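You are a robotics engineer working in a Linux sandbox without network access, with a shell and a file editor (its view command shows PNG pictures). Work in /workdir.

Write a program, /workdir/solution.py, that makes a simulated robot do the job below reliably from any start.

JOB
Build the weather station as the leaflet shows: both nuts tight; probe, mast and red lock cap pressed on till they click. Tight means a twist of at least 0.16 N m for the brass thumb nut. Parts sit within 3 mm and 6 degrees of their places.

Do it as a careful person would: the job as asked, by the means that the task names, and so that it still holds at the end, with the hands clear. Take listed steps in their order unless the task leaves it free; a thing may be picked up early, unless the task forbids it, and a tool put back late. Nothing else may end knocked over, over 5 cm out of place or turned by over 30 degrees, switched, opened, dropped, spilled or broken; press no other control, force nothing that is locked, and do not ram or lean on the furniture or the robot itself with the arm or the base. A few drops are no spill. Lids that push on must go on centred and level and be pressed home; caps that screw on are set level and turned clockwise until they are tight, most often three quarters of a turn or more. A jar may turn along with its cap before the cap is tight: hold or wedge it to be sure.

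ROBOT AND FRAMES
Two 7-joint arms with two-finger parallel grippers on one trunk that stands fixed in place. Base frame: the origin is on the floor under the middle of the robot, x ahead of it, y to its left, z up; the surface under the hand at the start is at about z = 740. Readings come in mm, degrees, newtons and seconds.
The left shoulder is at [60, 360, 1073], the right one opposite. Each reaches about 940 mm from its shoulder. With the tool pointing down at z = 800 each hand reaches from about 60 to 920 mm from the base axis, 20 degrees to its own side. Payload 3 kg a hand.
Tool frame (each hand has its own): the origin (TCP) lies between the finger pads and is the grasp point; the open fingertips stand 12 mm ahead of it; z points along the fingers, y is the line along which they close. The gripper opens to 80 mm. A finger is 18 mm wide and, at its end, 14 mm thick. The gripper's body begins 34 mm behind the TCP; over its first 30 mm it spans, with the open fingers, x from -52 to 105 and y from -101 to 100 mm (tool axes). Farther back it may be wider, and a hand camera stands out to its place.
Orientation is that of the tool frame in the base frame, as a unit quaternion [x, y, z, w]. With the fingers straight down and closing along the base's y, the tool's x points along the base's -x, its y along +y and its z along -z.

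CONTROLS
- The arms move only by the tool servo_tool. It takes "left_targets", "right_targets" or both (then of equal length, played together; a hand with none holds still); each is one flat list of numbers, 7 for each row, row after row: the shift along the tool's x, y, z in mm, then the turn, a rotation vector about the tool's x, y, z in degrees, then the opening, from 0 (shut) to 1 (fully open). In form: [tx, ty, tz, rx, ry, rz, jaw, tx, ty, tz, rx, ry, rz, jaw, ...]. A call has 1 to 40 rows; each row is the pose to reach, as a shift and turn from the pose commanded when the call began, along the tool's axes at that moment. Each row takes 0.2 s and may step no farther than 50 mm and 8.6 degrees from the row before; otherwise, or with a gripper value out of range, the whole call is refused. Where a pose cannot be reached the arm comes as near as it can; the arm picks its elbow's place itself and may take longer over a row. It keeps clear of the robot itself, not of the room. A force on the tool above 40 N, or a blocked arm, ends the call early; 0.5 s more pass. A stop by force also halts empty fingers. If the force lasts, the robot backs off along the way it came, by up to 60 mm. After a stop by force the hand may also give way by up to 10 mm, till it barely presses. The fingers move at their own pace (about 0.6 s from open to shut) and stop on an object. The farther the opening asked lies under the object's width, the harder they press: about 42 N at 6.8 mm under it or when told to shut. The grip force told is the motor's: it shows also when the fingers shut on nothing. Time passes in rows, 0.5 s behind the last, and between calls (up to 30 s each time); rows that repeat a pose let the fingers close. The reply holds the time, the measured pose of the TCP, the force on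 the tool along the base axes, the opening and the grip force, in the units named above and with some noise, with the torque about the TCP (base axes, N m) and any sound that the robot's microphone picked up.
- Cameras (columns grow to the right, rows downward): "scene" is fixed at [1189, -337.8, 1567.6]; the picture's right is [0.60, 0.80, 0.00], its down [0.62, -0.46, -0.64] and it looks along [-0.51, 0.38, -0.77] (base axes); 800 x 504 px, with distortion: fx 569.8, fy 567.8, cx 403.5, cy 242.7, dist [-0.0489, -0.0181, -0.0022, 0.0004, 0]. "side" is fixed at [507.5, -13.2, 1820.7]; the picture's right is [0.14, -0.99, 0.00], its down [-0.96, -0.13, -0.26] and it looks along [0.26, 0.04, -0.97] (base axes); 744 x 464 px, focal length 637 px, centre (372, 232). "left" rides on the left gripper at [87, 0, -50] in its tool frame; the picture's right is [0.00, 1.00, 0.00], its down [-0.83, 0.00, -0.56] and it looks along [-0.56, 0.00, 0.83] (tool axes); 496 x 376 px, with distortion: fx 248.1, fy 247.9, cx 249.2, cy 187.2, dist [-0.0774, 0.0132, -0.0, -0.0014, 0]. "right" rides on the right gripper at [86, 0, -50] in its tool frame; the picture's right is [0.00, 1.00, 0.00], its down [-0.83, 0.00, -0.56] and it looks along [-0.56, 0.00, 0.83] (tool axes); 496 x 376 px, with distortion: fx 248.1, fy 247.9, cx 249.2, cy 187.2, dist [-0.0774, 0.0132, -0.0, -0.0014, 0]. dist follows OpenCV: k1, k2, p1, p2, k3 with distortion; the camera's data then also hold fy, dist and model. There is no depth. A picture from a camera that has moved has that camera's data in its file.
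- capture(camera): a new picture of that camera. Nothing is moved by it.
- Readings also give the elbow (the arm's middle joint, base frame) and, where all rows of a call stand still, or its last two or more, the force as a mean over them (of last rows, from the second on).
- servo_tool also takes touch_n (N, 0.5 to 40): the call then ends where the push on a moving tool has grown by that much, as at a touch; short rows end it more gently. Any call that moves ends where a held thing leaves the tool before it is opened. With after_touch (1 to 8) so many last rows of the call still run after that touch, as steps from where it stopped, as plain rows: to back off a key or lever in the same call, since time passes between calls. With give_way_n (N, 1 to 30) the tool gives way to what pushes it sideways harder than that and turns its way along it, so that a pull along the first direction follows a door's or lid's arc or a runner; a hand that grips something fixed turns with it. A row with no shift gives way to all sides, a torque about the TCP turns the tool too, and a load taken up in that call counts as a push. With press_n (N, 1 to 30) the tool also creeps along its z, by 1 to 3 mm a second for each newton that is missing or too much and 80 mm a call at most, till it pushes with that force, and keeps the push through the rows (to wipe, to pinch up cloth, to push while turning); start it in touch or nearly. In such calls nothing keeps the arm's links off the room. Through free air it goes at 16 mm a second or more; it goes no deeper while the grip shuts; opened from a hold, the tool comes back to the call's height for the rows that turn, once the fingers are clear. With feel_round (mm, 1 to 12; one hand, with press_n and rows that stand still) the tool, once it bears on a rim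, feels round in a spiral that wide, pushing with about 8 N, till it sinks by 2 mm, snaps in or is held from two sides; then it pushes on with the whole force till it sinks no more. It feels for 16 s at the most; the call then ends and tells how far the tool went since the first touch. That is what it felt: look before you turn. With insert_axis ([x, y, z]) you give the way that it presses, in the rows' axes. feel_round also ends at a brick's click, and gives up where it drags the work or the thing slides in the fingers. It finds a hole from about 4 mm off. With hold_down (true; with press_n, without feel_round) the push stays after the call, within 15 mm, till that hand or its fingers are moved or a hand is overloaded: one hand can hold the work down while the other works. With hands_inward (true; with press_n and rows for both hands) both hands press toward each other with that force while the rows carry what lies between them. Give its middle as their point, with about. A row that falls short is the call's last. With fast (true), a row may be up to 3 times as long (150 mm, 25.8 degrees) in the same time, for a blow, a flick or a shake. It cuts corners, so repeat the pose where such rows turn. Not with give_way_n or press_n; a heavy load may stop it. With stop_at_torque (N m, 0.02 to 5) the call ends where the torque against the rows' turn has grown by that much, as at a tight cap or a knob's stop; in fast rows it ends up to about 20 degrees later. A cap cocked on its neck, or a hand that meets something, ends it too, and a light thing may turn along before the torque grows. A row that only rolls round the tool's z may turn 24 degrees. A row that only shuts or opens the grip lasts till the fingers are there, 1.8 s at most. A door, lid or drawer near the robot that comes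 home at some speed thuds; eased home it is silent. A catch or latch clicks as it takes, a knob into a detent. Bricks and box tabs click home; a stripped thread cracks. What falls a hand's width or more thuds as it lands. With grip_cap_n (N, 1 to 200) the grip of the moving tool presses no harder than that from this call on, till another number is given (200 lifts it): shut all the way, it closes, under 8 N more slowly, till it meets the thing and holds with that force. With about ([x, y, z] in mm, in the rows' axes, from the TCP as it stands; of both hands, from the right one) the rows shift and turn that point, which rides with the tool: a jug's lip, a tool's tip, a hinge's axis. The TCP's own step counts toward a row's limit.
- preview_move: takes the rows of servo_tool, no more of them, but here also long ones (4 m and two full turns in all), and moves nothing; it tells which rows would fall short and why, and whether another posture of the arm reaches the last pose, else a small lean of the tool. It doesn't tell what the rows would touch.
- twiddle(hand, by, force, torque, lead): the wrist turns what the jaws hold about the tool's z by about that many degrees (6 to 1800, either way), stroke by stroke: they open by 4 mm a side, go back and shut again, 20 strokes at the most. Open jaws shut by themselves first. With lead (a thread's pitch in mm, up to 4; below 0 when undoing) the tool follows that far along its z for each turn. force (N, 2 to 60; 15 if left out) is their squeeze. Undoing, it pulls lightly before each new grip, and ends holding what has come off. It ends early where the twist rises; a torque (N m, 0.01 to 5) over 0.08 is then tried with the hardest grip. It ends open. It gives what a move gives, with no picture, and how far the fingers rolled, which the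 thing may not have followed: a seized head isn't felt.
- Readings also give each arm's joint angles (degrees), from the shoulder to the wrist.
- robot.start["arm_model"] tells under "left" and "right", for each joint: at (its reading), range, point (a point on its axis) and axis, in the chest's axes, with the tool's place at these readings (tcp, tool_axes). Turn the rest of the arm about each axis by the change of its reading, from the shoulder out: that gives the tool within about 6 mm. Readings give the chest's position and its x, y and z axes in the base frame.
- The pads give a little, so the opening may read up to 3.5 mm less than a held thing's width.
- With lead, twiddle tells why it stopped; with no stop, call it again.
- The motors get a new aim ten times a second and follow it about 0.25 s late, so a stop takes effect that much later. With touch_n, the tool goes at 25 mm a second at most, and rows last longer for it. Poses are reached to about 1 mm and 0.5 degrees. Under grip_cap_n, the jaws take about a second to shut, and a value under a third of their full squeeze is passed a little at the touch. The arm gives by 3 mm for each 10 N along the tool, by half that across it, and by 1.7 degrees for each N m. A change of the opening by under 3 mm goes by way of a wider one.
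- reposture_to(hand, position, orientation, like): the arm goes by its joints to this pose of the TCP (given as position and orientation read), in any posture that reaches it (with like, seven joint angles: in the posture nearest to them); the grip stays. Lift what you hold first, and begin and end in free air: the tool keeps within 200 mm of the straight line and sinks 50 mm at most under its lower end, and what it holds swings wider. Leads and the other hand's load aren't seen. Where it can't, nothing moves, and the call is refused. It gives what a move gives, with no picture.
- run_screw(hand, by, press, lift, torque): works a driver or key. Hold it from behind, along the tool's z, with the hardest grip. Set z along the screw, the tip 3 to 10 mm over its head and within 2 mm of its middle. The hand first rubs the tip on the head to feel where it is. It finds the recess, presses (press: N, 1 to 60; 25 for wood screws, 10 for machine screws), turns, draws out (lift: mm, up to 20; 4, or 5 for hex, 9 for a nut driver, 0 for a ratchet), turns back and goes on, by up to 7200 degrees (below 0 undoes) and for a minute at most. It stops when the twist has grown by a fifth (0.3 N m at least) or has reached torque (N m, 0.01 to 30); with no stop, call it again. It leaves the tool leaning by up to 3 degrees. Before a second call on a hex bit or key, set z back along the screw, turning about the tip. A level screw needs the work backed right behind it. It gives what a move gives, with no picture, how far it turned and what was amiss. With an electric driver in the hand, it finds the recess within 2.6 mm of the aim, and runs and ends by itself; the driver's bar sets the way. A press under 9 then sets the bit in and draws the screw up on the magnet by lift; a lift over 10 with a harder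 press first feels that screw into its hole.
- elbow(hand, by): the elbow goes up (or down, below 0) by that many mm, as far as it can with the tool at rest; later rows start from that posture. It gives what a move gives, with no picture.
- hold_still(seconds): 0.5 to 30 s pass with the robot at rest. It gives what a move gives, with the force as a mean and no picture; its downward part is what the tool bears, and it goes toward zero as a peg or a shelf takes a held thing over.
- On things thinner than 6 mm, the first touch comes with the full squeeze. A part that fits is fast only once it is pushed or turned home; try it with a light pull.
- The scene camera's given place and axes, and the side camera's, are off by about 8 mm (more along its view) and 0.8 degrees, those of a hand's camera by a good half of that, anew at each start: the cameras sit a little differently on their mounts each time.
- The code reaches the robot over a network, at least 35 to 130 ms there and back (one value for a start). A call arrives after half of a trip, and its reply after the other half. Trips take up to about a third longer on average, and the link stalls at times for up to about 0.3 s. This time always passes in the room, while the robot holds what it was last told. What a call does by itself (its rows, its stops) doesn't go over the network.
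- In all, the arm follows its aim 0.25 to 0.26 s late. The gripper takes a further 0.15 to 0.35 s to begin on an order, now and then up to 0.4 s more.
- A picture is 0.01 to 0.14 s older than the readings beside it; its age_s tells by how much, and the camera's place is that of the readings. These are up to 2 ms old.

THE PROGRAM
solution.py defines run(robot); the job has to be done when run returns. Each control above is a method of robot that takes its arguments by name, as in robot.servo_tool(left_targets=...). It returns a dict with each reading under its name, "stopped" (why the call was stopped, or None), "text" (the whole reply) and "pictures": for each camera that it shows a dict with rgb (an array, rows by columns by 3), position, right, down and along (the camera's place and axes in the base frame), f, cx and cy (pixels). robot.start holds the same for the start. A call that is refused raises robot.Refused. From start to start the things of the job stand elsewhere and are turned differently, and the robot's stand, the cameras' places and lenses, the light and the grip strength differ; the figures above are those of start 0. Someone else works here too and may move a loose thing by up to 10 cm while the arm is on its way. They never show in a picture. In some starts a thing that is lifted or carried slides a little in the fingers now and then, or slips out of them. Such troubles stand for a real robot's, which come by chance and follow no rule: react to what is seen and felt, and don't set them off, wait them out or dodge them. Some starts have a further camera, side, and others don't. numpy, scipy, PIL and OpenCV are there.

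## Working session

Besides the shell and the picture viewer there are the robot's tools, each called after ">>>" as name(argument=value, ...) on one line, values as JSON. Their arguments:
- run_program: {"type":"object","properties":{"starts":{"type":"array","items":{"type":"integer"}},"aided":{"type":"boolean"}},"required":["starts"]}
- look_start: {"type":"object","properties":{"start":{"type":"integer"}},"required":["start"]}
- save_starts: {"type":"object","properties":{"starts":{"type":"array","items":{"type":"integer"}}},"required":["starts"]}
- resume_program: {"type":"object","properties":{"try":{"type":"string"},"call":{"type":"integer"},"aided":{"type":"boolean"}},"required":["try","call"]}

Start 0 reads:
time_s: 0.0
left_position: [460.0, 247.7, 1012.7]
left_orientation: [0.0, 1.0, 0.0, 0.0]
left_ft_force: [-0.2, 0.4, -0.9]
left_moment: [-0.03, 0.02, -0.01]
left_opening: 80.0
left_grip_force: 0.0
left_joint angles: [8.2, -18.7, 7.5, 147.8, 3.1, 50.8, 13.3]
left_elbow: [35.6, 352.2, 1397.0]
right_position: [532.7, -230.8, 1047.0]
right_orientation: [0.0, 1.0, 0.0, 0.0]
right_ft_force: [0.2, 0.1, -0.3]
right_moment: [-0.05, 0.01, -0.01]
right_opening: 80.0
right_grip_force: 0.0
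right_joint angles: [9.8, -8.3, 5.3, 131.8, 0.9, 56.5, 14.6]
right_elbow: [94.2, -347.9, 1397.6]
chest position: [-0.1, 0.1, 1073.1]
chest axes: [[1.0, 0.0, 0.0], [0.0, 1.0, 0.0], [0.0, 0.0, 1.0]]
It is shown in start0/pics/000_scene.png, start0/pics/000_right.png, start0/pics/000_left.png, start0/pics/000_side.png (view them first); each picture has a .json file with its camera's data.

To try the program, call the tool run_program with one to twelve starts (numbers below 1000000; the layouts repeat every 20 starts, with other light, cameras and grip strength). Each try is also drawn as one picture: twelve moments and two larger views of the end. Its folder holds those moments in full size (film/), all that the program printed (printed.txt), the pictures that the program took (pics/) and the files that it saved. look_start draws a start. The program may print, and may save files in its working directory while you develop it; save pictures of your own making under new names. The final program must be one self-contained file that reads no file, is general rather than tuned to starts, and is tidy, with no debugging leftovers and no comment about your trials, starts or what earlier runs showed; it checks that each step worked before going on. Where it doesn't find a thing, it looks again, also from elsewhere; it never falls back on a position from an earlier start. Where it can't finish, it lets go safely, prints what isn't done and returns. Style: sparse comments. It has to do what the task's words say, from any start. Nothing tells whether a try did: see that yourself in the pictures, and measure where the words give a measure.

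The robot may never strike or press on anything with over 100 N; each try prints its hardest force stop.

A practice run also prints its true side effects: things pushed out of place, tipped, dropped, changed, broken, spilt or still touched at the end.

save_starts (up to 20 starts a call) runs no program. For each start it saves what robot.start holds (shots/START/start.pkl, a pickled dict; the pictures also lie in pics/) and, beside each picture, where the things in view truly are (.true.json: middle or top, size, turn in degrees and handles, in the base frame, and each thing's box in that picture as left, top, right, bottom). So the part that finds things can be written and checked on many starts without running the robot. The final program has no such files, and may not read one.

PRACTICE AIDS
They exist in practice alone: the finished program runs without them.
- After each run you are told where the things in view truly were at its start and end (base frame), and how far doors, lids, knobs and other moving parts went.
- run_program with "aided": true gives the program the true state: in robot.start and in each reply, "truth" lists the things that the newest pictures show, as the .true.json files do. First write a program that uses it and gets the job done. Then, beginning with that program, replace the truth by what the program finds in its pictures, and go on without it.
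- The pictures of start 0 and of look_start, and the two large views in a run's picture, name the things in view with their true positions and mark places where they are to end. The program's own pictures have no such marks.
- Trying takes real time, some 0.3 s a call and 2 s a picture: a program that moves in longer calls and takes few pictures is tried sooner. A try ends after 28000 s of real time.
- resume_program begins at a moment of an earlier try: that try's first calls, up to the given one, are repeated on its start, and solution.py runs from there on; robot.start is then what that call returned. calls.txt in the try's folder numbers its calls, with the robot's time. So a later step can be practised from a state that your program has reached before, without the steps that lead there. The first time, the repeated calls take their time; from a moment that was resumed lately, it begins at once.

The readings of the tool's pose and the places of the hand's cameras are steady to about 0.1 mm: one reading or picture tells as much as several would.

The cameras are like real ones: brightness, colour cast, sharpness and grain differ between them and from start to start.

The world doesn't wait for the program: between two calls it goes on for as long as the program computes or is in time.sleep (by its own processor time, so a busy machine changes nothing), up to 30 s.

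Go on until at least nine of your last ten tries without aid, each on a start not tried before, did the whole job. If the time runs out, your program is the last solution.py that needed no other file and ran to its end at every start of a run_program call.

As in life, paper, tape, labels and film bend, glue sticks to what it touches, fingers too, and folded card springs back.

```bash
cd /workdir; ls -laR . | head -50; cat start0/pics/*.json; nproc; free -g; python3 -c "import numpy, scipy, cv2, PIL; print(numpy.__version__, scipy.__version__, cv2.__version__, PIL.__version__)"; pip list 2>/dev/null
```

```text
.:
total 16
drwxr-xr-x  4 agent agent 4096 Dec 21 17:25 .
drwxr-xr-x 22 root  root  4096 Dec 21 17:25 ..
drwxr-xr-x  2 agent agent 4096 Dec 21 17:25 pics
drwxr-xr-x  3 agent agent 4096 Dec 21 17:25 start0

./pics:
total 8
drwxr-xr-x 2 agent agent 4096 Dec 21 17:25 .
drwxr-xr-x 4 agent agent 4096 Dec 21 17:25 ..

./start0:
total 12
drwxr-xr-x 3 agent agent 4096 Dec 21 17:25 .
drwxr-xr-x 4 agent agent 4096 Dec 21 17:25 ..
drwxr-xr-x 2 agent agent 4096 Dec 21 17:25 pics

./start0/pics:
total 1608
drwxr-xr-x 2 agent agent   4096 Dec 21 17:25 .
drwxr-xr-x 3 agent agent   4096 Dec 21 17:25 ..
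-rw-r--r-- 1 agent agent    272 Jan  1  1970 000_left.json
-rw-r--r-- 1 agent agent 264478 Jan  1  1970 000_left.png
-rw-r--r-- 1 agent agent    268 Jan  1  1970 000_right.json
-rw-r--r-- 1 agent agent 245021 Jan  1  1970 000_right.png
-rw-r--r-- 1 agent agent    275 Jan  1  1970 000_scene.json
-rw-r--r-- 1 agent agent 571025 Jan  1  1970 000_scene.png
-rw-r--r-- 1 agent agent    193 Jan  1  1970 000_side.json
-rw-r--r-- 1 agent agent 532504 Jan  1  1970 000_side.png
{"position": [372.3, 247.2, 1062.3], "right": [-0.0003, 1.0, -0.0004], "down": [0.8279, 0.0006, 0.5609], "along": [0.5609, -0.0002, -0.8279], "f": 248.1, "cx": 249.2, "cy": 187.2, "fy": 247.9, "dist": [-0.0774, 0.0132, -0.0, -0.0014, 0], "model": "radial", "age_s": 0.073}{"position": [446.0, -230.5, 1099.0], "right": [-0.0003, 1.0, -0.0002], "down": [0.8279, 0.0004, 0.561], "along": [0.561, -0.0, -0.8279], "f": 248.1, "cx": 249.2, "cy": 187.2, "fy": 247.9, "dist": [-0.0774, 0.0132, -0.0, -0.0014, 0], "model": "radial", "age_s": 0.065}{"position": [1189.0, -337.8, 1567.6], "right": [0.5988, 0.8009, 0.0], "down": [0.6154, -0.4601, -0.64], "along": [-0.5126, 0.3833, -0.7683], "f": 569.8, "cx": 403.5, "cy": 242.7, "fy": 567.8, "dist": [-0.0489, -0.0181, -0.0022, 0.0004, 0], "model": "radial", "age_s": 0.087}{"position": [507.5, -13.2, 1820.7], "right": [0.1377, -0.9905, 0.0], "down": [-0.956, -0.1329, -0.2615], "along": [0.259, 0.036, -0.9652], "f": 637.4, "cx": 372.0, "cy": 232.0, "age_s": 0.071}2
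               total        used        free      shared  buff/cache   available
Mem:               3           0           3           0           0           3
Swap:              0           0           0
2.3.5 1.16.1 4.12.0 12.3.0
```

View /workdir/start0/pics/000_scene.png

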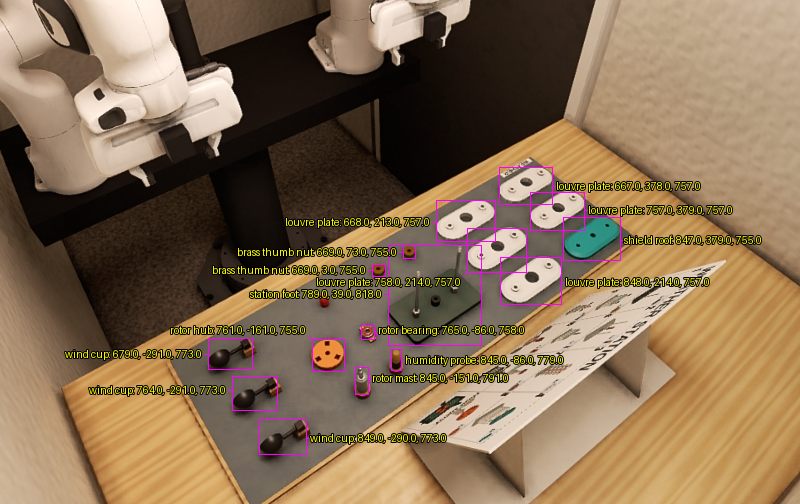

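View /workdir/start0/pics/000_right.png

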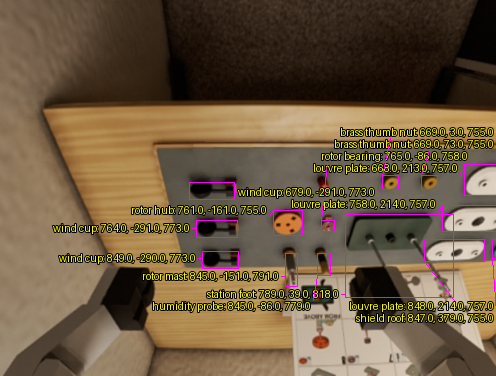

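View /workdir/start0/pics/000_left.png

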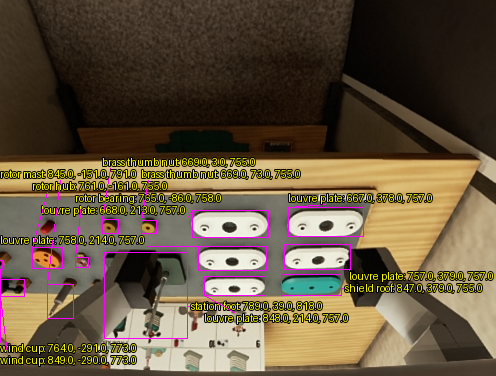

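View /workdir/start0/pics/000_side.png

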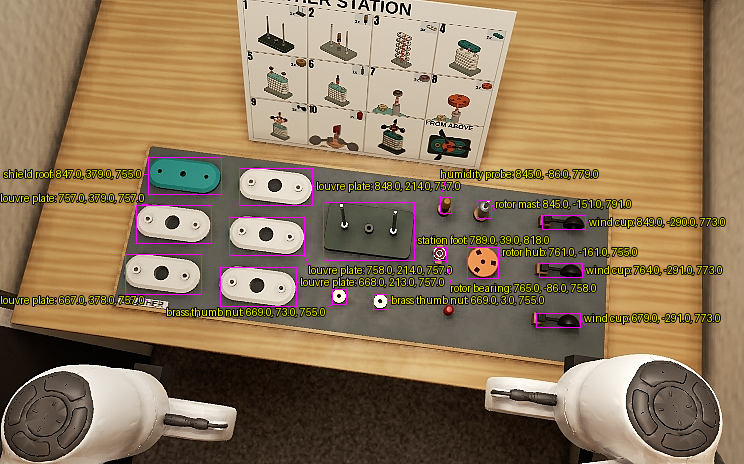

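>>> save_starts(starts=[0,1,2,3,4,5,6,7,8,9,10,11,12,13,14,15,16,17,18,19])

```text
shots/0: start.pkl, pics/000_scene.true.json, pics/000_right.true.json, pics/000_left.true.json, pics/000_side.true.json
shots/1: start.pkl, pics/000_scene.true.json, pics/000_right.true.json, pics/000_left.true.json, pics/000_side.true.json
shots/2: start.pkl, pics/000_scene.true.json, pics/000_right.true.json, pics/000_left.true.json, pics/000_side.true.json
shots/3: start.pkl, pics/000_scene.true.json, pics/000_right.true.json, pics/000_left.true.json, pics/000_side.true.json
shots/4: start.pkl, pics/000_scene.true.json, pics/000_right.true.json, pics/000_left.true.json, pics/000_side.true.json
shots/5: start.pkl, pics/000_scene.true.json, pics/000_right.true.json, pics/000_left.true.json, pics/000_side.true.json
shots/6: start.pkl, pics/000_scene.true.json, pics/000_right.true.json, pics/000_left.true.json, pics/000_side.true.json
shots/7: start.pkl, pics/000_scene.true.json, pics/000_right.true.json, pics/000_left.true.json, pics/000_side.true.json
shots/8: start.pkl, pics/000_scene.true.json, pics/000_right.true.json, pics/000_left.true.json, pics/000_side.true.json
shots/9: start.pkl, pics/000_scene.true.json, pics/000_right.true.json, pics/000_left.true.json, pics/000_side.true.json
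shots/10: start.pkl, pics/000_scene.true.json, pics/000_right.true.json, pics/000_left.true.json, pics/000_side.true.json
shots/11: start.pkl, pics/000_scene.true.json, pics/000_right.true.json, pics/000_left.true.json, pics/000_side.true.json
shots/12: start.pkl, pics/000_scene.true.json, pics/000_right.true.json, pics/000_left.true.json, pics/000_side.true.json
shots/13: start.pkl, pics/000_scene.true.json, pics/000_right.true.json, pics/000_left.true.json, pics/000_side.true.json
shots/14: start.pkl, pics/000_scene.true.json, pics/000_right.true.json, pics/000_left.true.json, pics/000_side.true.json
shots/15: start.pkl, pics/000_scene.true.json, pics/000_right.true.json, pics/000_left.true.json, pics/000_side.true.json
shots/16: start.pkl, pics/000_scene.true.json, pics/000_right.true.json, pics/000_left.true.json, pics/000_side.true.json
shots/17: start.pkl, pics/000_scene.true.json, pics/000_right.true.json, pics/000_left.true.json, pics/000_side.true.json
shots/18: start.pkl, pics/000_scene.true.json, pics/000_right.true.json, pics/000_left.true.json, pics/000_side.true.json
shots/19: start.pkl, pics/000_scene.true.json, pics/000_right.true.json, pics/000_left.true.json, pics/000_side.true.json
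```

```bash
cd /workdir; ls -R shots/0 shots/1; cat shots/0/pics/000_scene.true.json; echo; python3 -c "
import pickle
s=pickle.load(open('shots/0/start.pkl','rb'))
for k,v in s.items():
    if k=='pictures':
        for c,p in v.items(): print(c,{a:(b.shape if hasattr(b,'shape') else b) for a,b in p.items()})
    else: print(k,v)
"
```

```text
shots/0:
pics
start.pkl

shots/0/pics:
000_left.json
000_left.png
000_left.true.json
000_right.json
000_right.png
000_right.true.json
000_scene.json
000_scene.png
000_scene.true.json
000_side.json
000_side.png
000_side.true.json

shots/1:
pics
start.pkl

shots/1/pics:
000_left.json
000_left.png
000_left.true.json
000_right.json
000_right.png
000_right.true.json
000_scene.json
000_scene.png
000_scene.true.json
000_side.json
000_side.png
000_side.true.json
{"time_s": 0.0, "things": [{"name": "station foot", "centre": [789.0, 39.0, 818.0], "size": [150.0, 85.0, 139.0], "yaw": -90.0, "tilt": 0, "foot_top_z": [749.0, 888.0], "box": [388, 245, 481, 345]}, {"name": "louvre plate", "centre": [668.0, 213.0, 757.0], "size": [130.0, 58.0, 17.0], "yaw": -90.0, "tilt": 0, "foot_top_z": [749.0, 766.0], "box": [436, 200, 495, 241]}, {"name": "louvre plate", "centre": [758.0, 214.0, 757.0], "size": [130.0, 58.0, 17.0], "yaw": -90.0, "tilt": 0, "foot_top_z": [749.0, 766.0], "box": [467, 228, 526, 272]}, {"name": "louvre plate", "centre": [848.0, 214.0, 757.0], "size": [130.0, 58.0, 17.0], "yaw": -90.0, "tilt": 0, "foot_top_z": [749.0, 766.0], "box": [500, 257, 561, 304]}, {"name": "louvre plate", "centre": [667.0, 378.0, 757.0], "size": [130.0, 58.0, 17.0], "yaw": -90.0, "tilt": 0, "foot_top_z": [749.0, 766.0], "box": [499, 167, 552, 204]}, {"name": "louvre plate", "centre": [757.0, 379.0, 757.0], "size": [130.0, 58.0, 17.0], "yaw": -90.0, "tilt":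 0, "foot_top_z": [749.0, 766.0], "box": [530, 192, 584, 230]}, {"name": "shield roof", "centre": [847.0, 379.0, 755.0], "size": [130.0, 58.0, 12.0], "yaw": -90.0, "tilt": 0, "foot_top_z": [749.0, 761.0], "box": [563, 217, 620, 260]}, {"name": "rotor bearing", "centre": [765.0, -86.0, 758.0], "size": [22.0, 22.0, 7.0], "yaw": -90.0, "tilt": 0, "foot_top_z": [755.0, 762.0], "box": [361, 325, 374, 339]}, {"name": "rotor hub", "centre": [761.0, -161.0, 755.0], "size": [52.0, 52.0, 12.0], "yaw": -90.0, "tilt": 0, "foot_top_z": [749.0, 761.0], "box": [312, 339, 344, 371]}, {"name": "wind cup", "centre": [679.0, -291.0, 773.0], "size": [70.0, 18.0, 36.0], "yaw": -90.0, "tilt": 2, "foot_top_z": [753.0, 792.0], "box": [208, 338, 252, 369]}, {"name": "wind cup", "centre": [764.0, -291.0, 773.0], "size": [70.0, 18.0, 36.0], "yaw": -90.0, "tilt": 2, "foot_top_z": [753.0, 792.0], "box": [232, 376, 277, 410]}, {"name": "wind cup", "centre": [849.0, -290.0, 773.0], "size": [70.0, 18.0, 36.0], "yaw": -90.0, "tilt": 2, "foot_top_z": [753.0, 792.0], "box": [259, 419, 306, 454]}, {"name": "humidity probe", "centre": [845.0, -86.0, 779.0], "size": [16.0, 16.0, 56.0], "yaw": -90.0, "tilt": 0, "foot_top_z": [751.0, 807.0], "box": [391, 349, 401, 370]}, {"name": "brass thumb nut", "centre": [669.0, 73.0, 755.0], "size": [23.0, 23.0, 13.0], "yaw": -90.0, "tilt": 0, "foot_top_z": [749.0, 762.0], "box": [403, 245, 415, 258]}, {"name": "brass thumb nut", "centre": [669.0, 3.0, 755.0], "size": [23.0, 23.0, 13.0], "yaw": -90.0, "tilt": 0, "foot_top_z": [749.0, 762.0], "box": [372, 264, 385, 276]}, {"name": "rotor mast", "centre": [845.0, -151.0, 791.0], "size": [18.0, 18.0, 80.0], "yaw": -90.0, "tilt": 0, "foot_top_z": [751.0, 831.0], "box": [355, 367, 368, 394]}]}
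stopped None
text time_s: 0.0
left_position: [460.0, 247.7, 1012.7]
left_orientation: [0.0, 1.0, 0.0, 0.0]
left_ft_force: [-0.2, 0.4, -0.9]
left_moment: [-0.03, 0.02, -0.01]
left_opening: 80.0
left_grip_force: 0.0
left_joint angles: [8.2, -18.7, 7.5, 147.8, 3.1, 50.8, 13.3]
left_elbow: [35.6, 352.2, 1397.0]
right_position: [532.7, -230.8, 1047.0]
right_orientation: [0.0, 1.0, 0.0, 0.0]
right_ft_force: [0.2, 0.1, -0.3]
right_moment: [-0.05, 0.01, -0.01]
right_opening: 80.0
right_grip_force: 0.0
right_joint angles: [9.8, -8.3, 5.3, 131.8, 0.9, 56.5, 14.6]
right_elbow: [94.2, -347.9, 1397.6]
chest position: [-0.1, 0.1, 1073.1]
chest axes: [[1.0, 0.0, 0.0], [0.0, 1.0, 0.0], [0.0, 0.0, 1.0]]
time_s 0.0
left_position [460.0, 247.7, 1012.7]
left_orientation [0.0, 1.0, 0.0, 0.0]
left_ft_force [-0.2, 0.4, -0.9]
left_moment [-0.03, 0.02, -0.01]
left_opening 80.0
left_grip_force 0.0
left_joint angles [8.2, -18.7, 7.5, 147.8, 3.1, 50.8, 13.3]
left_elbow [35.6, 352.2, 1397.0]
right_position [532.7, -230.8, 1047.0]
right_orientation [0.0, 1.0, 0.0, 0.0]
right_ft_force [0.2, 0.1, -0.3]
right_moment [-0.05, 0.01, -0.01]
right_opening 80.0
right_grip_force 0.0
right_joint angles [9.8, -8.3, 5.3, 131.8, 0.9, 56.5, 14.6]
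right_elbow [94.2, -347.9, 1397.6]
chest position [-0.1, 0.1, 1073.1]
chest axes [[1.0, 0.0, 0.0], [0.0, 1.0, 0.0], [0.0, 0.0, 1.0]]
scene {'position': (3,), 'right': (3,), 'down': (3,), 'along': (3,), 'f': 569.8, 'cx': 403.5, 'cy': 242.7, 'fy': 567.8, 'dist': (5,), 'model': 'radial', 'age_s': 0.087, 'rgb': (504, 800, 3)}
right {'position': (3,), 'right': (3,), 'down': (3,), 'along': (3,), 'f': 248.1, 'cx': 249.2, 'cy': 187.2, 'fy': 247.9, 'dist': (5,), 'model': 'radial', 'age_s': 0.065, 'rgb': (376, 496, 3)}
left {'position': (3,), 'right': (3,), 'down': (3,), 'along': (3,), 'f': 248.1, 'cx': 249.2, 'cy': 187.2, 'fy': 247.9, 'dist': (5,), 'model': 'radial', 'age_s': 0.073, 'rgb': (376, 496, 3)}
side {'position': (3,), 'right': (3,), 'down': (3,), 'along': (3,), 'f': 637.4, 'cx': 372.0, 'cy': 232.0, 'age_s': 0.071, 'rgb': (464, 744, 3)}
arm_model {'left': {'at': [8.18, -18.66, 7.45, 147.76, 3.07, 50.8, 13.31], 'range': [[-164.0, 164.0], [-99.0, 99.0], [-164.0, 164.0], [6.0, 174.0], [-164.0, 164.0], [-33.0, 179.0], [-209.0, 119.0]], 'point': [[60.0, 360.0, 0.0], [60.0, 360.0, 0.0], [-40.1, 374.4, 299.4], [35.1, 352.8, 325.6], [374.3, 268.0, 146.7], [374.3, 268.0, 146.7], [460.0, 247.7, 39.7]], 'axis': [[0.0, 0.0, -1.0], [0.1423, 0.9898, 0.0], [0.3168, -0.0456, -0.9474], [0.2628, 0.964, 0.0415], [-0.7541, 0.1784, 0.632], [0.2301, 0.9732, 0.0], [-0.0001, 0.0, 1.0]], 'slides': [False, False, False, False, False, False, False], 'tcp': [460.0, 247.7, -60.3], 'tool_axes': [[-1.0, 0.0, -0.0001], [0.0, 1.0, 0.0], [0.0001, 0.0, -1.0]]}, 'right': {'at': [9.84, -8.28, 5.3, 131.78, 0.91, 56.46, 14.58], 'range': [[-164.0, 164.0], [-99.0, 99.0], [-164.0, 164.0], [6.0, 174.0], [-164.0, 164.0], [-33.0, 179.0], [-209.0, 119.0]], 'point': [[60.0, -360.0, 0.0], [60.0, -360.0, 0.0], [15.2, -367.8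, 312.7], [94.0, -346.4, 324.5], [447.5, -253.1, 181.1], [447.5, -253.1, 181.1], [532.7, -230.9, 74.1]], 'axis': [[0.0, 0.0, 1.0], [-0.1709, 0.9853, 0.0], [-0.1418, -0.0246, 0.9896], [-0.2601, 0.9655, -0.0133], [0.8067, 0.2098, -0.5525], [-0.2516, 0.9678, 0.0], [0.0001, 0.0, -1.0]], 'slides': [False, False, False, False, False, False, False], 'tcp': [532.7, -230.9, -25.9], 'tool_axes': [[-1.0, 0.0, -0.0001], [0.0, 1.0, 0.0], [0.0001, 0.0, -1.0]]}}
```

```bash
cd /workdir; cat > lib_dev.py <<'E'
import pickle, json, glob, numpy as np
def start(i): return pickle.load(open(f'shots/{i}/start.pkl','rb'))
def truth(i):
    out=[]
    for f in sorted(glob.glob(f'shots/{i}/pics/*.true.json')):
        for t in json.load(open(f))['things']:
            if not any(t['name']==o['name'] and t['centre']==o['centre'] for o in out): out.append(t)
    return out
E
python3 -c "
from lib_dev import *
for i in range(20):
    s=start(i)
    print('START',i,list(s['pictures']),s['left_position'],s['right_position'],s['chest position'], s['pictures']['scene']['position'], s['pictures']['scene']['rgb'].shape, s['pictures']['left']['f'])
    if i<4:
      for t in sorted(truth(i),key=lambda t:t['name']): print('   ',t['name'],t['centre'],t['size'],t['yaw'],t['tilt'],t['foot_top_z'], {k:v for k,v in t.items() if k not in ('name','centre','size','yaw','tilt','foot_top_z','box')})
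    else:
      T=truth(i); print('   ',len(T),[ (t['centre'],t['yaw'],t['size']) for t in T if t['name']=='station foot'], set(t['name'] for t in T)-set(t['name'] for t in truth(0)))
"
python3 -c "
from lib_dev import *
import cv2
ims=[]
for i in range(20):
    im=start(i)['pictures']['scene']['rgb'][...,::-1].copy()
    im=cv2.resize(im,(500,315),interpolation=cv2.INTER_AREA)
    cv2.putText(im,str(i),(5,25),0,0.9,(0,255,255),2)
    ims.append(im)
cv2.imwrite('/tmp/all.png',np.vstack([np.hstack(ims[r*4:r*4+4]) for r in range(5)]))
im=start(0)['pictures']['side']['rgb'][0:180,230:530,::-1]
cv2.imwrite('/tmp/leaf.png',cv2.resize(im,None,fx=5,fy=5,interpolation=cv2.INTER_CUBIC))
"
```

```text
START 0 ['scene', 'right', 'left', 'side'] [460.0, 247.7, 1012.7] [532.7, -230.8, 1047.0] [-0.1, 0.1, 1073.1] [1189.  -337.8 1567.6] (504, 800, 3) 248.1
    brass thumb nut [669.0, 73.0, 755.0] [23.0, 23.0, 13.0] -90.0 0 [749.0, 762.0] {}
    brass thumb nut [669.0, 3.0, 755.0] [23.0, 23.0, 13.0] -90.0 0 [749.0, 762.0] {}
    humidity probe [845.0, -86.0, 779.0] [16.0, 16.0, 56.0] -90.0 0 [751.0, 807.0] {}
    louvre plate [668.0, 213.0, 757.0] [130.0, 58.0, 17.0] -90.0 0 [749.0, 766.0] {}
    louvre plate [758.0, 214.0, 757.0] [130.0, 58.0, 17.0] -90.0 0 [749.0, 766.0] {}
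    louvre plate [848.0, 214.0, 757.0] [130.0, 58.0, 17.0] -90.0 0 [749.0, 766.0] {}
    louvre plate [667.0, 378.0, 757.0] [130.0, 58.0, 17.0] -90.0 0 [749.0, 766.0] {}
    louvre plate [757.0, 379.0, 757.0] [130.0, 58.0, 17.0] -90.0 0 [749.0, 766.0] {}
    rotor bearing [765.0, -86.0, 758.0] [22.0, 22.0, 7.0] -90.0 0 [755.0, 762.0] {}
    rotor hub [761.0, -161.0, 755.0] [52.0, 52.0, 12.0] -90.0 0 [749.0, 761.0] {}
    rotor mast [845.0, -151.0, 791.0] [18.0, 18.0, 80.0] -90.0 0 [751.0, 831.0] {}
    shield roof [847.0, 379.0, 755.0] [130.0, 58.0, 12.0] -90.0 0 [749.0, 761.0] {}
    station foot [789.0, 39.0, 818.0] [150.0, 85.0, 139.0] -90.0 0 [749.0, 888.0] {}
    wind cup [679.0, -291.0, 773.0] [70.0, 18.0, 36.0] -90.0 2 [753.0, 792.0] {}
    wind cup [764.0, -291.0, 773.0] [70.0, 18.0, 36.0] -90.0 2 [753.0, 792.0] {}
    wind cup [849.0, -290.0, 773.0] [70.0, 18.0, 36.0] -90.0 2 [753.0, 792.0] {}
START 1 ['scene', 'right', 'left', 'side'] [607.4, 278.6, 1083.8] [520.1, -202.4, 1010.0] [0.0, 0.1, 1073.0] [1204.3 -231.1 1641. ] (504, 800, 3) 248.1
    brass thumb nut [665.0, 75.0, 755.0] [23.0, 23.0, 13.0] -90.0 0 [749.0, 762.0] {}
    brass thumb nut [665.0, 5.0, 755.0] [23.0, 23.0, 13.0] -90.0 0 [749.0, 762.0] {}
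    humidity probe [840.0, -85.0, 779.0] [16.0, 16.0, 56.0] -90.0 0 [751.0, 807.0] {}
    louvre plate [665.0, 215.0, 757.0] [130.0, 58.0, 17.0] -90.0 0 [749.0, 766.0] {}
    louvre plate [755.0, 215.0, 757.0] [130.0, 58.0, 17.0] -90.0 0 [749.0, 766.0] {}
    louvre plate [845.0, 215.0, 757.0] [130.0, 58.0, 17.0] -90.0 0 [749.0, 766.0] {}
    louvre plate [665.0, 380.0, 757.0] [130.0, 58.0, 17.0] -90.0 0 [749.0, 766.0] {}
    louvre plate [755.0, 380.0, 757.0] [130.0, 58.0, 17.0] -90.0 0 [749.0, 766.0] {}
    rotor bearing [760.0, -85.0, 758.0] [22.0, 22.0, 7.0] -90.0 0 [755.0, 762.0] {}
    rotor hub [755.0, -160.0, 755.0] [52.0, 52.0, 12.0] -90.0 0 [749.0, 761.0] {}
    rotor mast [840.0, -150.0, 791.0] [18.0, 18.0, 80.0] -90.0 0 [751.0, 831.0] {}
    shield roof [845.0, 380.0, 755.0] [130.0, 58.0, 12.0] -90.0 0 [749.0, 761.0] {}
    station foot [785.0, 40.0, 818.0] [150.0, 85.0, 139.0] -90.0 0 [749.0, 888.0] {}
    wind cup [673.0, -289.0, 773.0] [70.0, 18.0, 36.0] -90.0 2 [753.0, 792.0] {}
    wind cup [758.0, -289.0, 773.0] [70.0, 18.0, 36.0] -90.0 2 [753.0, 792.0] {}
    wind cup [843.0, -289.0, 773.0] [70.0, 18.0, 36.0] -90.0 2 [753.0, 792.0] {}
START 2 ['scene', 'right', 'left', 'side'] [603.3, 341.0, 1064.1] [617.3, -263.1, 1035.6] [0.1, -0.1, 1073.0] [1189.9 -289.4 1592.5] (504, 800, 3) 248.1
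    brass thumb nut [665.0, 75.0, 755.0] [23.0, 23.0, 13.0] -90.0 0 [749.0, 762.0] {}
    brass thumb nut [665.0, 5.0, 755.0] [23.0, 23.0, 13.0] -90.0 0 [749.0, 762.0] {}
    humidity probe [840.0, -85.0, 779.0] [16.0, 16.0, 56.0] -90.0 0 [751.0, 807.0] {}
    louvre plate [665.0, 215.0, 757.0] [130.0, 58.0, 17.0] -90.0 0 [749.0, 766.0] {}
    louvre plate [755.0, 215.0, 757.0] [130.0, 58.0, 17.0] -90.0 0 [749.0, 766.0] {}
    louvre plate [845.0, 215.0, 757.0] [130.0, 58.0, 17.0] -90.0 0 [749.0, 766.0] {}
    louvre plate [665.0, 380.0, 757.0] [130.0, 58.0, 17.0] -90.0 0 [749.0, 766.0] {}
    louvre plate [755.0, 380.0, 757.0] [130.0, 58.0, 17.0] -90.0 0 [749.0, 766.0] {}
    rotor bearing [760.0, -85.0, 758.0] [22.0, 22.0, 7.0] -90.0 0 [755.0, 762.0] {}
    rotor hub [755.0, -160.0, 755.0] [52.0, 52.0, 12.0] -90.0 0 [749.0, 761.0] {}
    rotor mast [840.0, -150.0, 791.0] [18.0, 18.0, 80.0] -90.0 0 [751.0, 831.0] {}
    shield roof [845.0, 380.0, 755.0] [130.0, 58.0, 12.0] -90.0 0 [749.0, 761.0] {}
    station foot [785.0, 40.0, 818.0] [150.0, 85.0, 139.0] -90.0 0 [749.0, 888.0] {}
    wind cup [673.0, -289.0, 773.0] [70.0, 18.0, 36.0] -90.0 2 [753.0, 792.0] {}
    wind cup [758.0, -289.0, 773.0] [70.0, 18.0, 36.0] -90.0 2 [753.0, 792.0] {}
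    wind cup [843.0, -289.0, 773.0] [70.0, 18.0, 36.0] -90.0 2 [753.0, 792.0] {}
START 3 ['scene', 'right', 'left', 'side'] [597.4, 325.4, 1083.1] [593.7, -292.1, 1083.7] [0.0, 0.1, 1073.0] [1189.1 -377.6 1531. ] (504, 800, 3) 248.1
    brass thumb nut [664.0, 85.0, 755.0] [23.0, 23.0, 13.0] -91.0 0 [749.0, 762.0] {}
    brass thumb nut [663.0, 15.0, 755.0] [23.0, 23.0, 13.0] -91.0 0 [749.0, 762.0] {}
    humidity probe [837.0, -77.0, 779.0] [16.0, 16.0, 56.0] -91.0 0 [751.0, 807.0] {}
    louvre plate [666.0, 225.0, 757.0] [130.0, 58.0, 17.0] -91.0 0 [749.0, 766.0] {}
    louvre plate [756.0, 224.0, 757.0] [130.0, 58.0, 17.0] -91.0 0 [749.0, 766.0] {}
    louvre plate [846.0, 223.0, 757.0] [130.0, 58.0, 17.0] -91.0 0 [749.0, 766.0] {}
    louvre plate [668.0, 390.0, 757.0] [130.0, 58.0, 17.0] -91.0 0 [749.0, 766.0] {}
    louvre plate [758.0, 389.0, 757.0] [130.0, 58.0, 17.0] -91.0 0 [749.0, 766.0] {}
    rotor bearing [757.0, -76.0, 758.0] [22.0, 22.0, 7.0] -91.0 0 [755.0, 762.0] {}
    rotor hub [751.0, -151.0, 755.0] [52.0, 52.0, 12.0] -91.0 0 [749.0, 761.0] {}
    rotor mast [836.0, -142.0, 791.0] [18.0, 18.0, 80.0] -91.0 0 [751.0, 831.0] {}
    shield roof [848.0, 388.0, 755.0] [130.0, 58.0, 12.0] -91.0 0 [749.0, 761.0] {}
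    station foot [784.0, 49.0, 818.0] [150.0, 85.0, 139.0] -91.0 0 [749.0, 888.0] {}
    wind cup [668.0, -279.0, 773.0] [70.0, 18.0, 36.0] -91.0 2 [753.0, 792.0] {}
    wind cup [753.0, -280.0, 773.0] [70.0, 18.0, 36.0] -91.0 2 [753.0, 792.0] {}
    wind cup [838.0, -281.0, 773.0] [70.0, 18.0, 36.0] -91.0 2 [753.0, 792.0] {}
START 4 ['scene', 'right', 'left', 'side'] [521.3, 229.8, 1056.0] [667.0, -199.7, 1022.8] [-0.1, -0.1, 1072.9] [1172.6 -354.8 1566.7] (504, 800, 3) 248.1
    16 [([785.0, 40.0, 818.0], -90.0, [150.0, 85.0, 139.0])] set()
START 5 ['scene', 'right', 'left', 'side'] [584.9, 242.8, 1056.4] [636.2, -198.6, 1006.3] [-0.1, 0.0, 1073.0] [ 482.7  102.5 1811.3] (504, 800, 3) 248.1
    16 [([790.0, 30.0, 818.0], -90.0, [150.0, 85.0, 139.0])] set()
START 6 ['scene', 'right', 'left', 'side'] [578.8, 342.9, 1028.1] [614.3, -209.7, 1001.5] [0.2, 0.2, 1073.2] [1185.  -394.8 1523.1] (504, 800, 3) 248.1
    16 [([787.0, 52.0, 818.0], -91.0, [150.0, 85.0, 139.0])] set()
START 7 ['scene', 'right', 'left', 'side'] [590.4, 264.1, 997.1] [543.8, -195.4, 1023.8] [0.1, -0.0, 1072.9] [ 951.4 -392.7 1668.6] (504, 800, 3) 248.1
    16 [([785.0, 40.0, 818.0], -90.0, [150.0, 85.0, 139.0])] set()
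START 8 ['scene', 'right', 'left', 'side'] [535.6, 252.9, 1026.1] [514.4, -199.7, 1002.0] [-0.1, 0.0, 1073.1] [ 443.6  161.4 1796.5] (504, 800, 3) 248.1
    16 [([788.0, 54.0, 818.0], -90.0, [150.0, 85.0, 139.0])] set()
START 9 ['scene', 'right', 'left', 'side'] [538.4, 240.0, 1036.8] [664.5, -211.1, 1092.9] [-0.1, -0.0, 1073.0] [ 413.9  240.1 1777.5] (504, 800, 3) 248.1
    16 [([785.0, 40.0, 818.0], -90.0, [150.0, 85.0, 139.0])] set()
START 10 ['scene', 'right', 'left', 'side'] [476.1, 205.3, 1004.1] [565.5, -217.9, 1003.4] [-0.1, -0.1, 1072.9] [1179.2 -295.2 1611.2] (504, 800, 3) 248.1
    16 [([784.0, 62.0, 818.0], -90.0, [150.0, 85.0, 139.0])] set()
START 11 ['scene', 'right', 'left', 'side'] [507.3, 222.4, 1004.0] [478.2, -250.3, 1066.9] [0.2, -0.0, 1073.1] [ 428.7  262.  1774.2] (504, 800, 3) 248.1
    16 [([784.0, 30.0, 818.0], -91.0, [150.0, 85.0, 139.0])] set()
START 12 ['scene', 'right', 'left', 'side'] [512.8, 225.7, 1011.9] [620.3, -281.5, 1057.5] [-0.1, 0.1, 1073.0] [ 475.2   99.1 1821.4] (504, 800, 3) 248.1
    16 [([781.0, 53.0, 818.0], -91.0, [150.0, 85.0, 139.0])] set()
START 13 ['scene', 'right', 'left', 'side'] [607.7, 343.6, 1096.5] [463.6, -234.0, 1030.4] [0.1, -0.1, 1072.7] [ 479.   -50.7 1804.4] (504, 800, 3) 248.1
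    16 [([785.0, 40.0, 818.0], -90.0, [150.0, 85.0, 139.0])] set()
START 14 ['scene', 'right', 'left', 'side'] [512.9, 183.7, 1008.3] [527.4, -236.6, 1000.5] [0.1, 0.2, 1073.1] [ -74.6   10.9 1512. ] (504, 800, 3) 248.1
    16 [([780.0, 34.0, 818.0], -92.0, [150.0, 85.0, 139.0])] set()
START 15 ['scene', 'right', 'left', 'side'] [570.6, 240.3, 1008.6] [632.6, -251.5, 1092.3] [-0.0, -0.1, 1073.0] [1202.9 -118.5 1656. ] (504, 800, 3) 248.1
    16 [([783.0, 49.0, 818.0], -91.0, [150.0, 85.0, 139.0])] set()
START 16 ['scene', 'right', 'left', 'side'] [631.0, 231.3, 1039.6] [661.5, -193.5, 1085.3] [0.1, 0.0, 1072.9] [ 495.   239.  1800.1] (504, 800, 3) 248.1
    16 [([783.0, 45.0, 818.0], -91.0, [150.0, 85.0, 139.0])] set()
START 17 ['scene', 'right', 'left', 'side'] [463.7, 267.4, 1046.8] [501.4, -147.7, 1041.4] [-0.0, -0.0, 1073.1] [1177.9 -164.2 1652.3] (504, 800, 3) 248.1
    16 [([784.0, 48.0, 818.0], -91.0, [150.0, 85.0, 139.0])] set()
START 18 ['scene', 'right', 'left', 'side'] [545.9, 252.5, 1011.3] [613.2, -187.1, 1004.6] [-0.0, -0.1, 1073.0] [1103.2 -326.1 1630.9] (504, 800, 3) 248.1
    16 [([779.0, 41.0, 818.0], -92.0, [150.0, 85.0, 139.0])] set()
START 19 ['scene', 'right', 'left', 'side'] [534.9, 291.5, 992.7] [534.7, -222.2, 1006.5] [0.1, 0.0, 1072.9] [1178.1  260.8 1662.3] (504, 800, 3) 248.1
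    16 [([791.0, 33.0, 818.0], -90.0, [150.0, 85.0, 139.0])] set()
```

View /tmp/all.png

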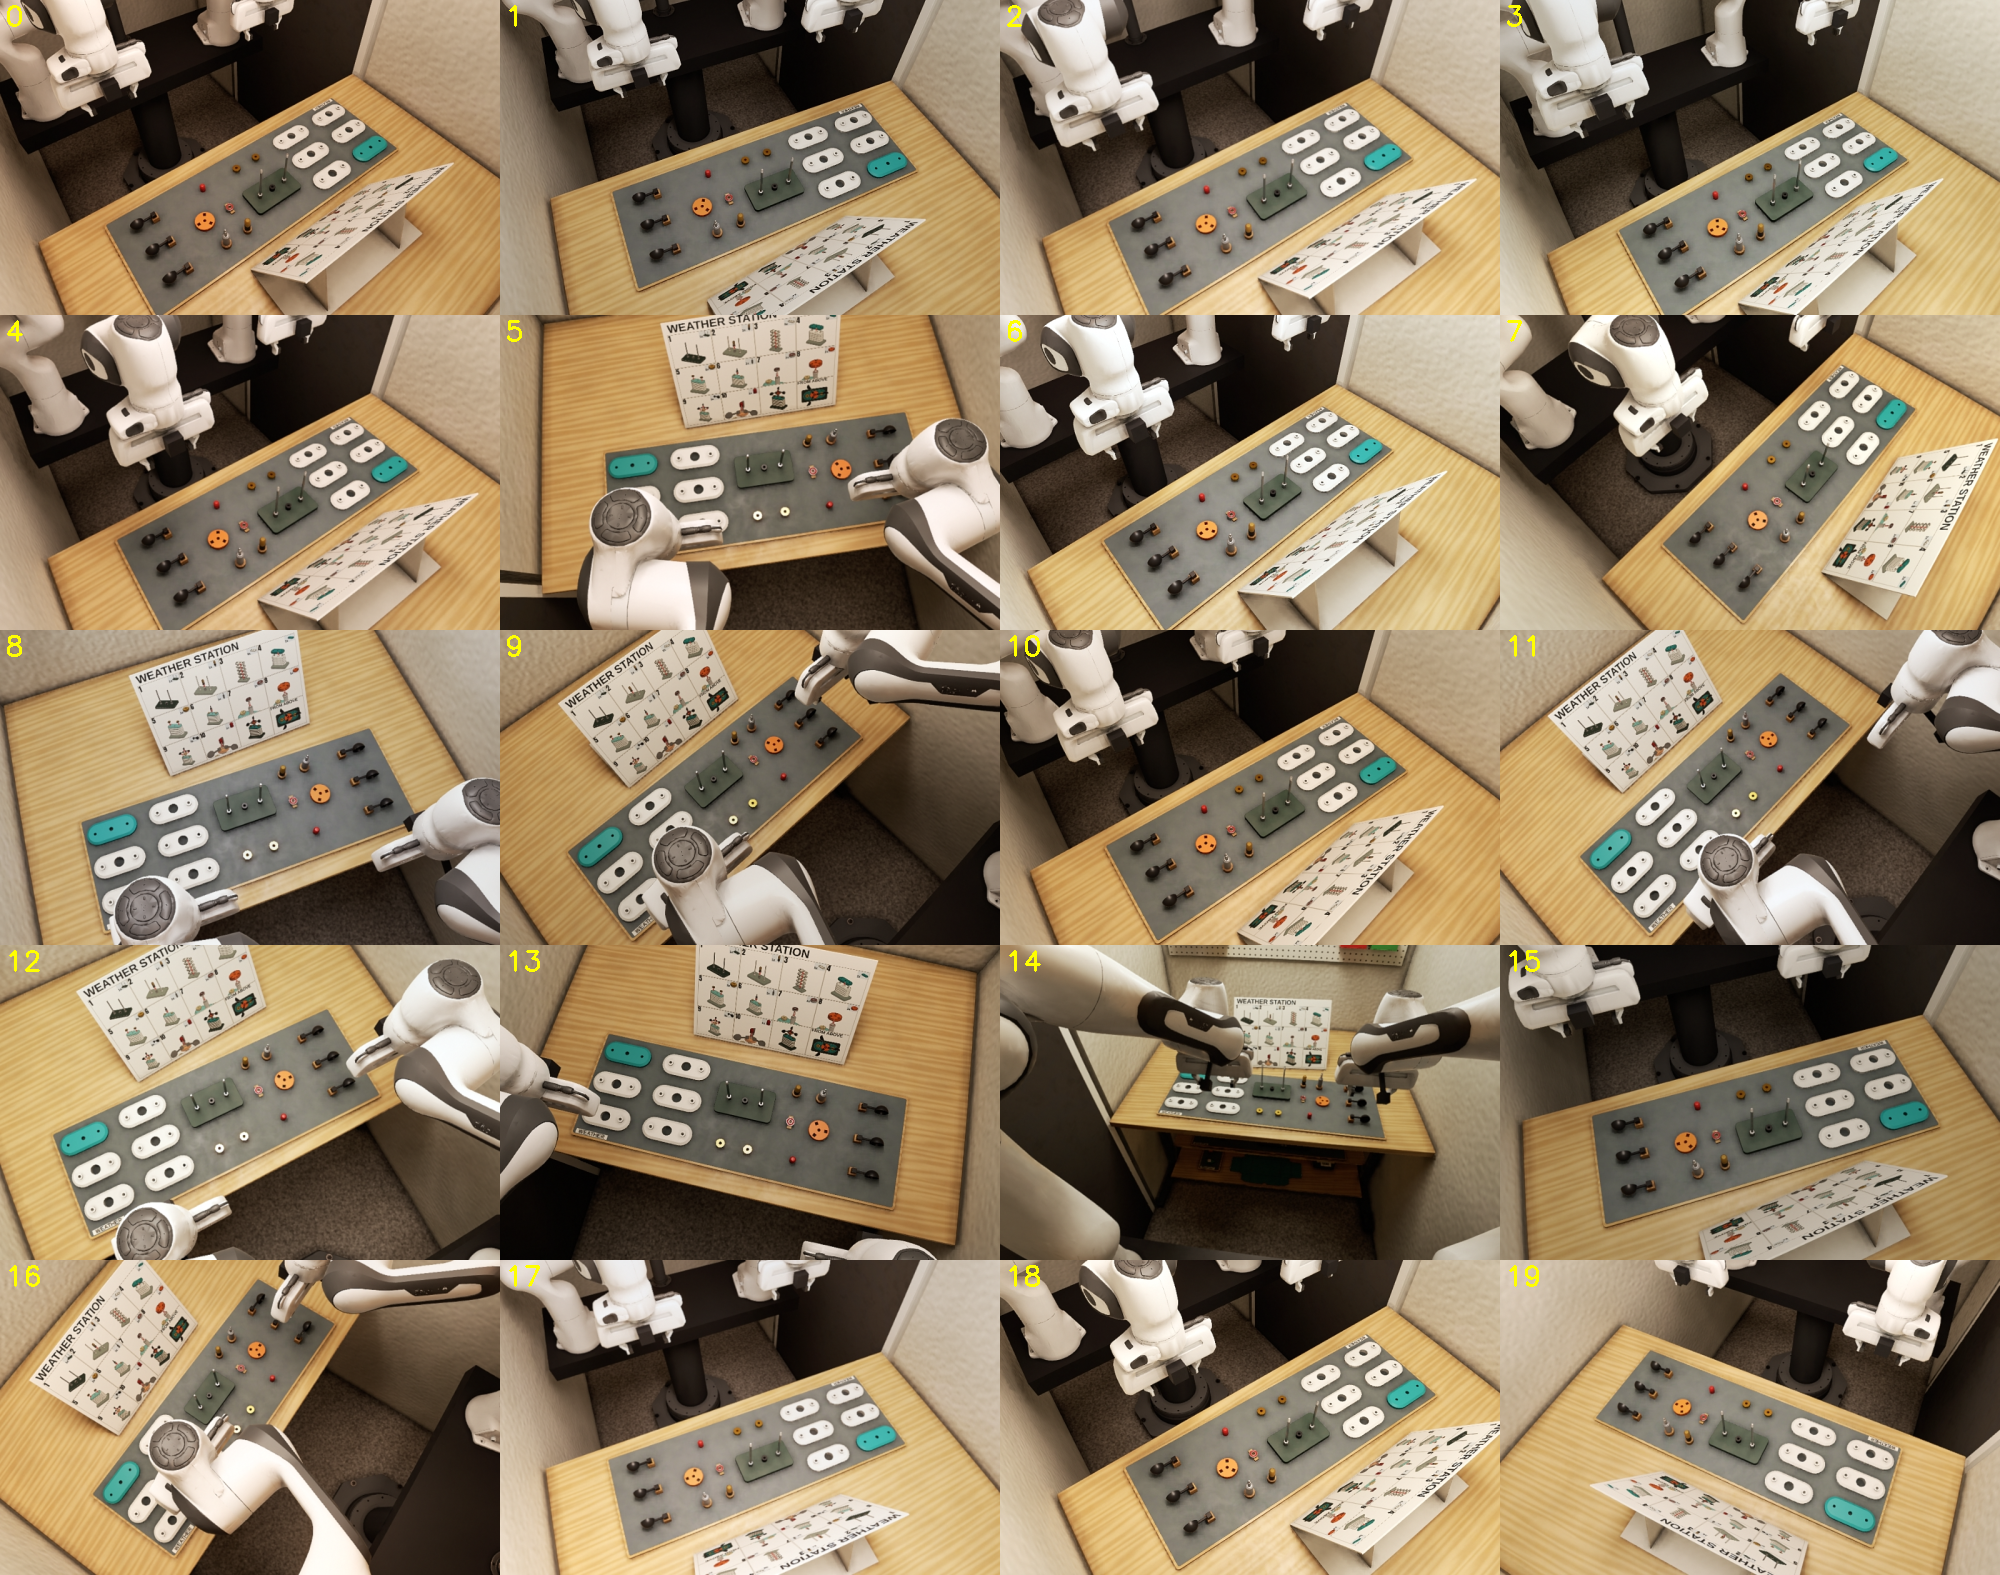

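View /tmp/leaf.png

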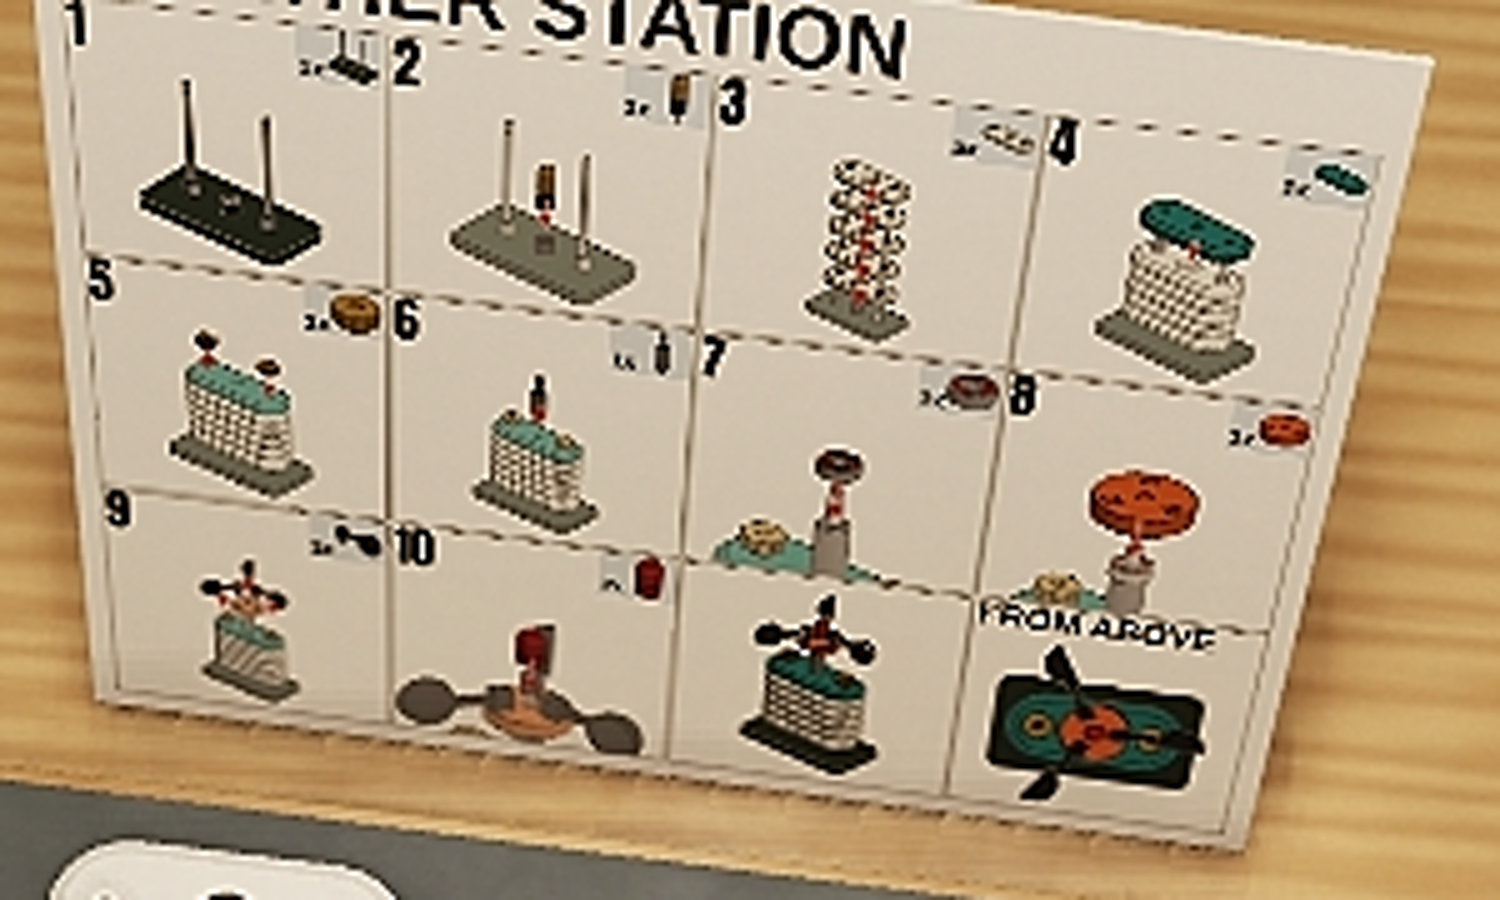

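```bash
cd /workdir; cat >> lib_dev.py <<'E'
import cv2
def ray(p,u,v):
    K=np.array([[p['f'],0,p['cx']],[0,p.get('fy',p['f']),p['cy']],[0,0,1.]])
    n=cv2.undistortPoints(np.array([[[u,v]]],float),K,np.array(p.get('dist',[0]*5),float))[0,0]
    d=np.array(p['right'])*n[0]+np.array(p['down'])*n[1]+np.array(p['along'])
    return np.array(p['position'],float),d/np.linalg.norm(d)
def tri(rs):
    A=sum(np.eye(3)-np.outer(d,d) for o,d in rs); b=sum((np.eye(3)-np.outer(d,d))@o for o,d in rs)
    return np.linalg.solve(A,b)
E
python3 -c "
from lib_dev import *
P=start(0)['pictures']
print(tri([ray(P['scene'],725,261),ray(P['side'],237,-20)]))
print(tri([ray(P['scene'],490,452),ray(P['side'],516,12)]))
print(tri([ray(P['scene'],401,425),ray(P['side'],478,169)]))
o,d=ray(P['side'],249,140); print(o+d*(745-o[2])/d[2])
"
mkdir -p dev; cat > dev/exp1.py <<'E'
import numpy as np, pickle
from scipy.spatial.transform import Rotation as Rot
DOWN=np.diag([-1.,1,-1])
def Rz(a): return Rot.from_euler('z',a,degrees=True).as_matrix()
def Ry(a): return Rot.from_euler('y',a,degrees=True).as_matrix()
class Arm:
    def __init__(s,robot,name):
        s.robot=robot; s.name=name; s.jaw=1.0
        s.p=np.array(robot.start[name+'_position'],float); s.R=Rot.from_quat(robot.start[name+'_orientation']).as_matrix()
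    def go(s,p,R=None,jaw=None,**k):
        R=s.R if R is None else R; jaw=s.jaw if jaw is None else jaw
        d=s.R.T@(np.array(p,float)-s.p); w=Rot.from_matrix(s.R.T@R).as_rotvec(degrees=True)
        n=int(max(1,np.ceil(np.linalg.norm(d)/35),np.ceil(np.linalg.norm(w)/8)))
        rows=[]
        for i in range(1,n+1): rows+=[*(d*i/n),*(w*i/n),jaw]
        r=s.robot.servo_tool(**{s.name+'_targets':[float(x) for x in rows]},**k)
        s.p=np.array(p,float); s.R=R; s.jaw=jaw
        m=np.array(r[s.name+'_position']); Rm=Rot.from_quat(r[s.name+'_orientation']).as_matrix()
        print(s.name,'to',np.round(p,1),'err',np.round(m-s.p,2),np.round(Rot.from_matrix(Rm@R.T).as_rotvec(degrees=True),2),r['stopped'],list(r['pictures']),r[s.name+'_joint angles'],r['time_s'])
        return r
def run(robot):
    print([a for a in dir(robot) if not a.startswith('_')])
    L=Arm(robot,'left'); R=Arm(robot,'right')
    r=L.go([600,330,1000],DOWN)
    print(r['text']); print(r.keys())
    R.go([550,-350,1000],DOWN)
    for p in ([668,213,800],[848,379,800],[669,73,790]):
        L.go([p[0],p[1],860],DOWN); L.go(p,DOWN); r=robot.capture(camera='left'); L.go([p[0],p[1],860],DOWN)
    print(r['text']); print(r.keys())
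    L.go([669,73,960],DOWN)
    T=Ry(-15)@DOWN
    for y in (170,90):
        L.go([880,y,960],T); robot.capture(camera='left')
    L.go([600,330,1000],DOWN)
    for y in (-50,30):
        R.go([880,y,960],T); robot.capture(camera='right')
    R.go([700,0,960],DOWN)
    R.go([700,-86,900],DOWN)
    for p in ([765,-86,790],[761,-161,790],[669,-90,795],[764,-275,815],[820,-118,850]):
        R.go([p[0],p[1],870],DOWN); R.go(p,DOWN); r=robot.capture(camera='right'); R.go([p[0],p[1],870],DOWN)
    R.go([700,-86,950],DOWN)
    R.go([760,39,950],DOWN); robot.capture(camera='right')
E
cp dev/exp1.py solution.py
```

```text
[1084.03866126  267.6868477   996.31217512]
[1083.43376744 -148.04104984 1005.32885228]
[ 929.61662889 -145.37804778  764.31641281]
[937.12003067 272.49222995 745.        ]
```

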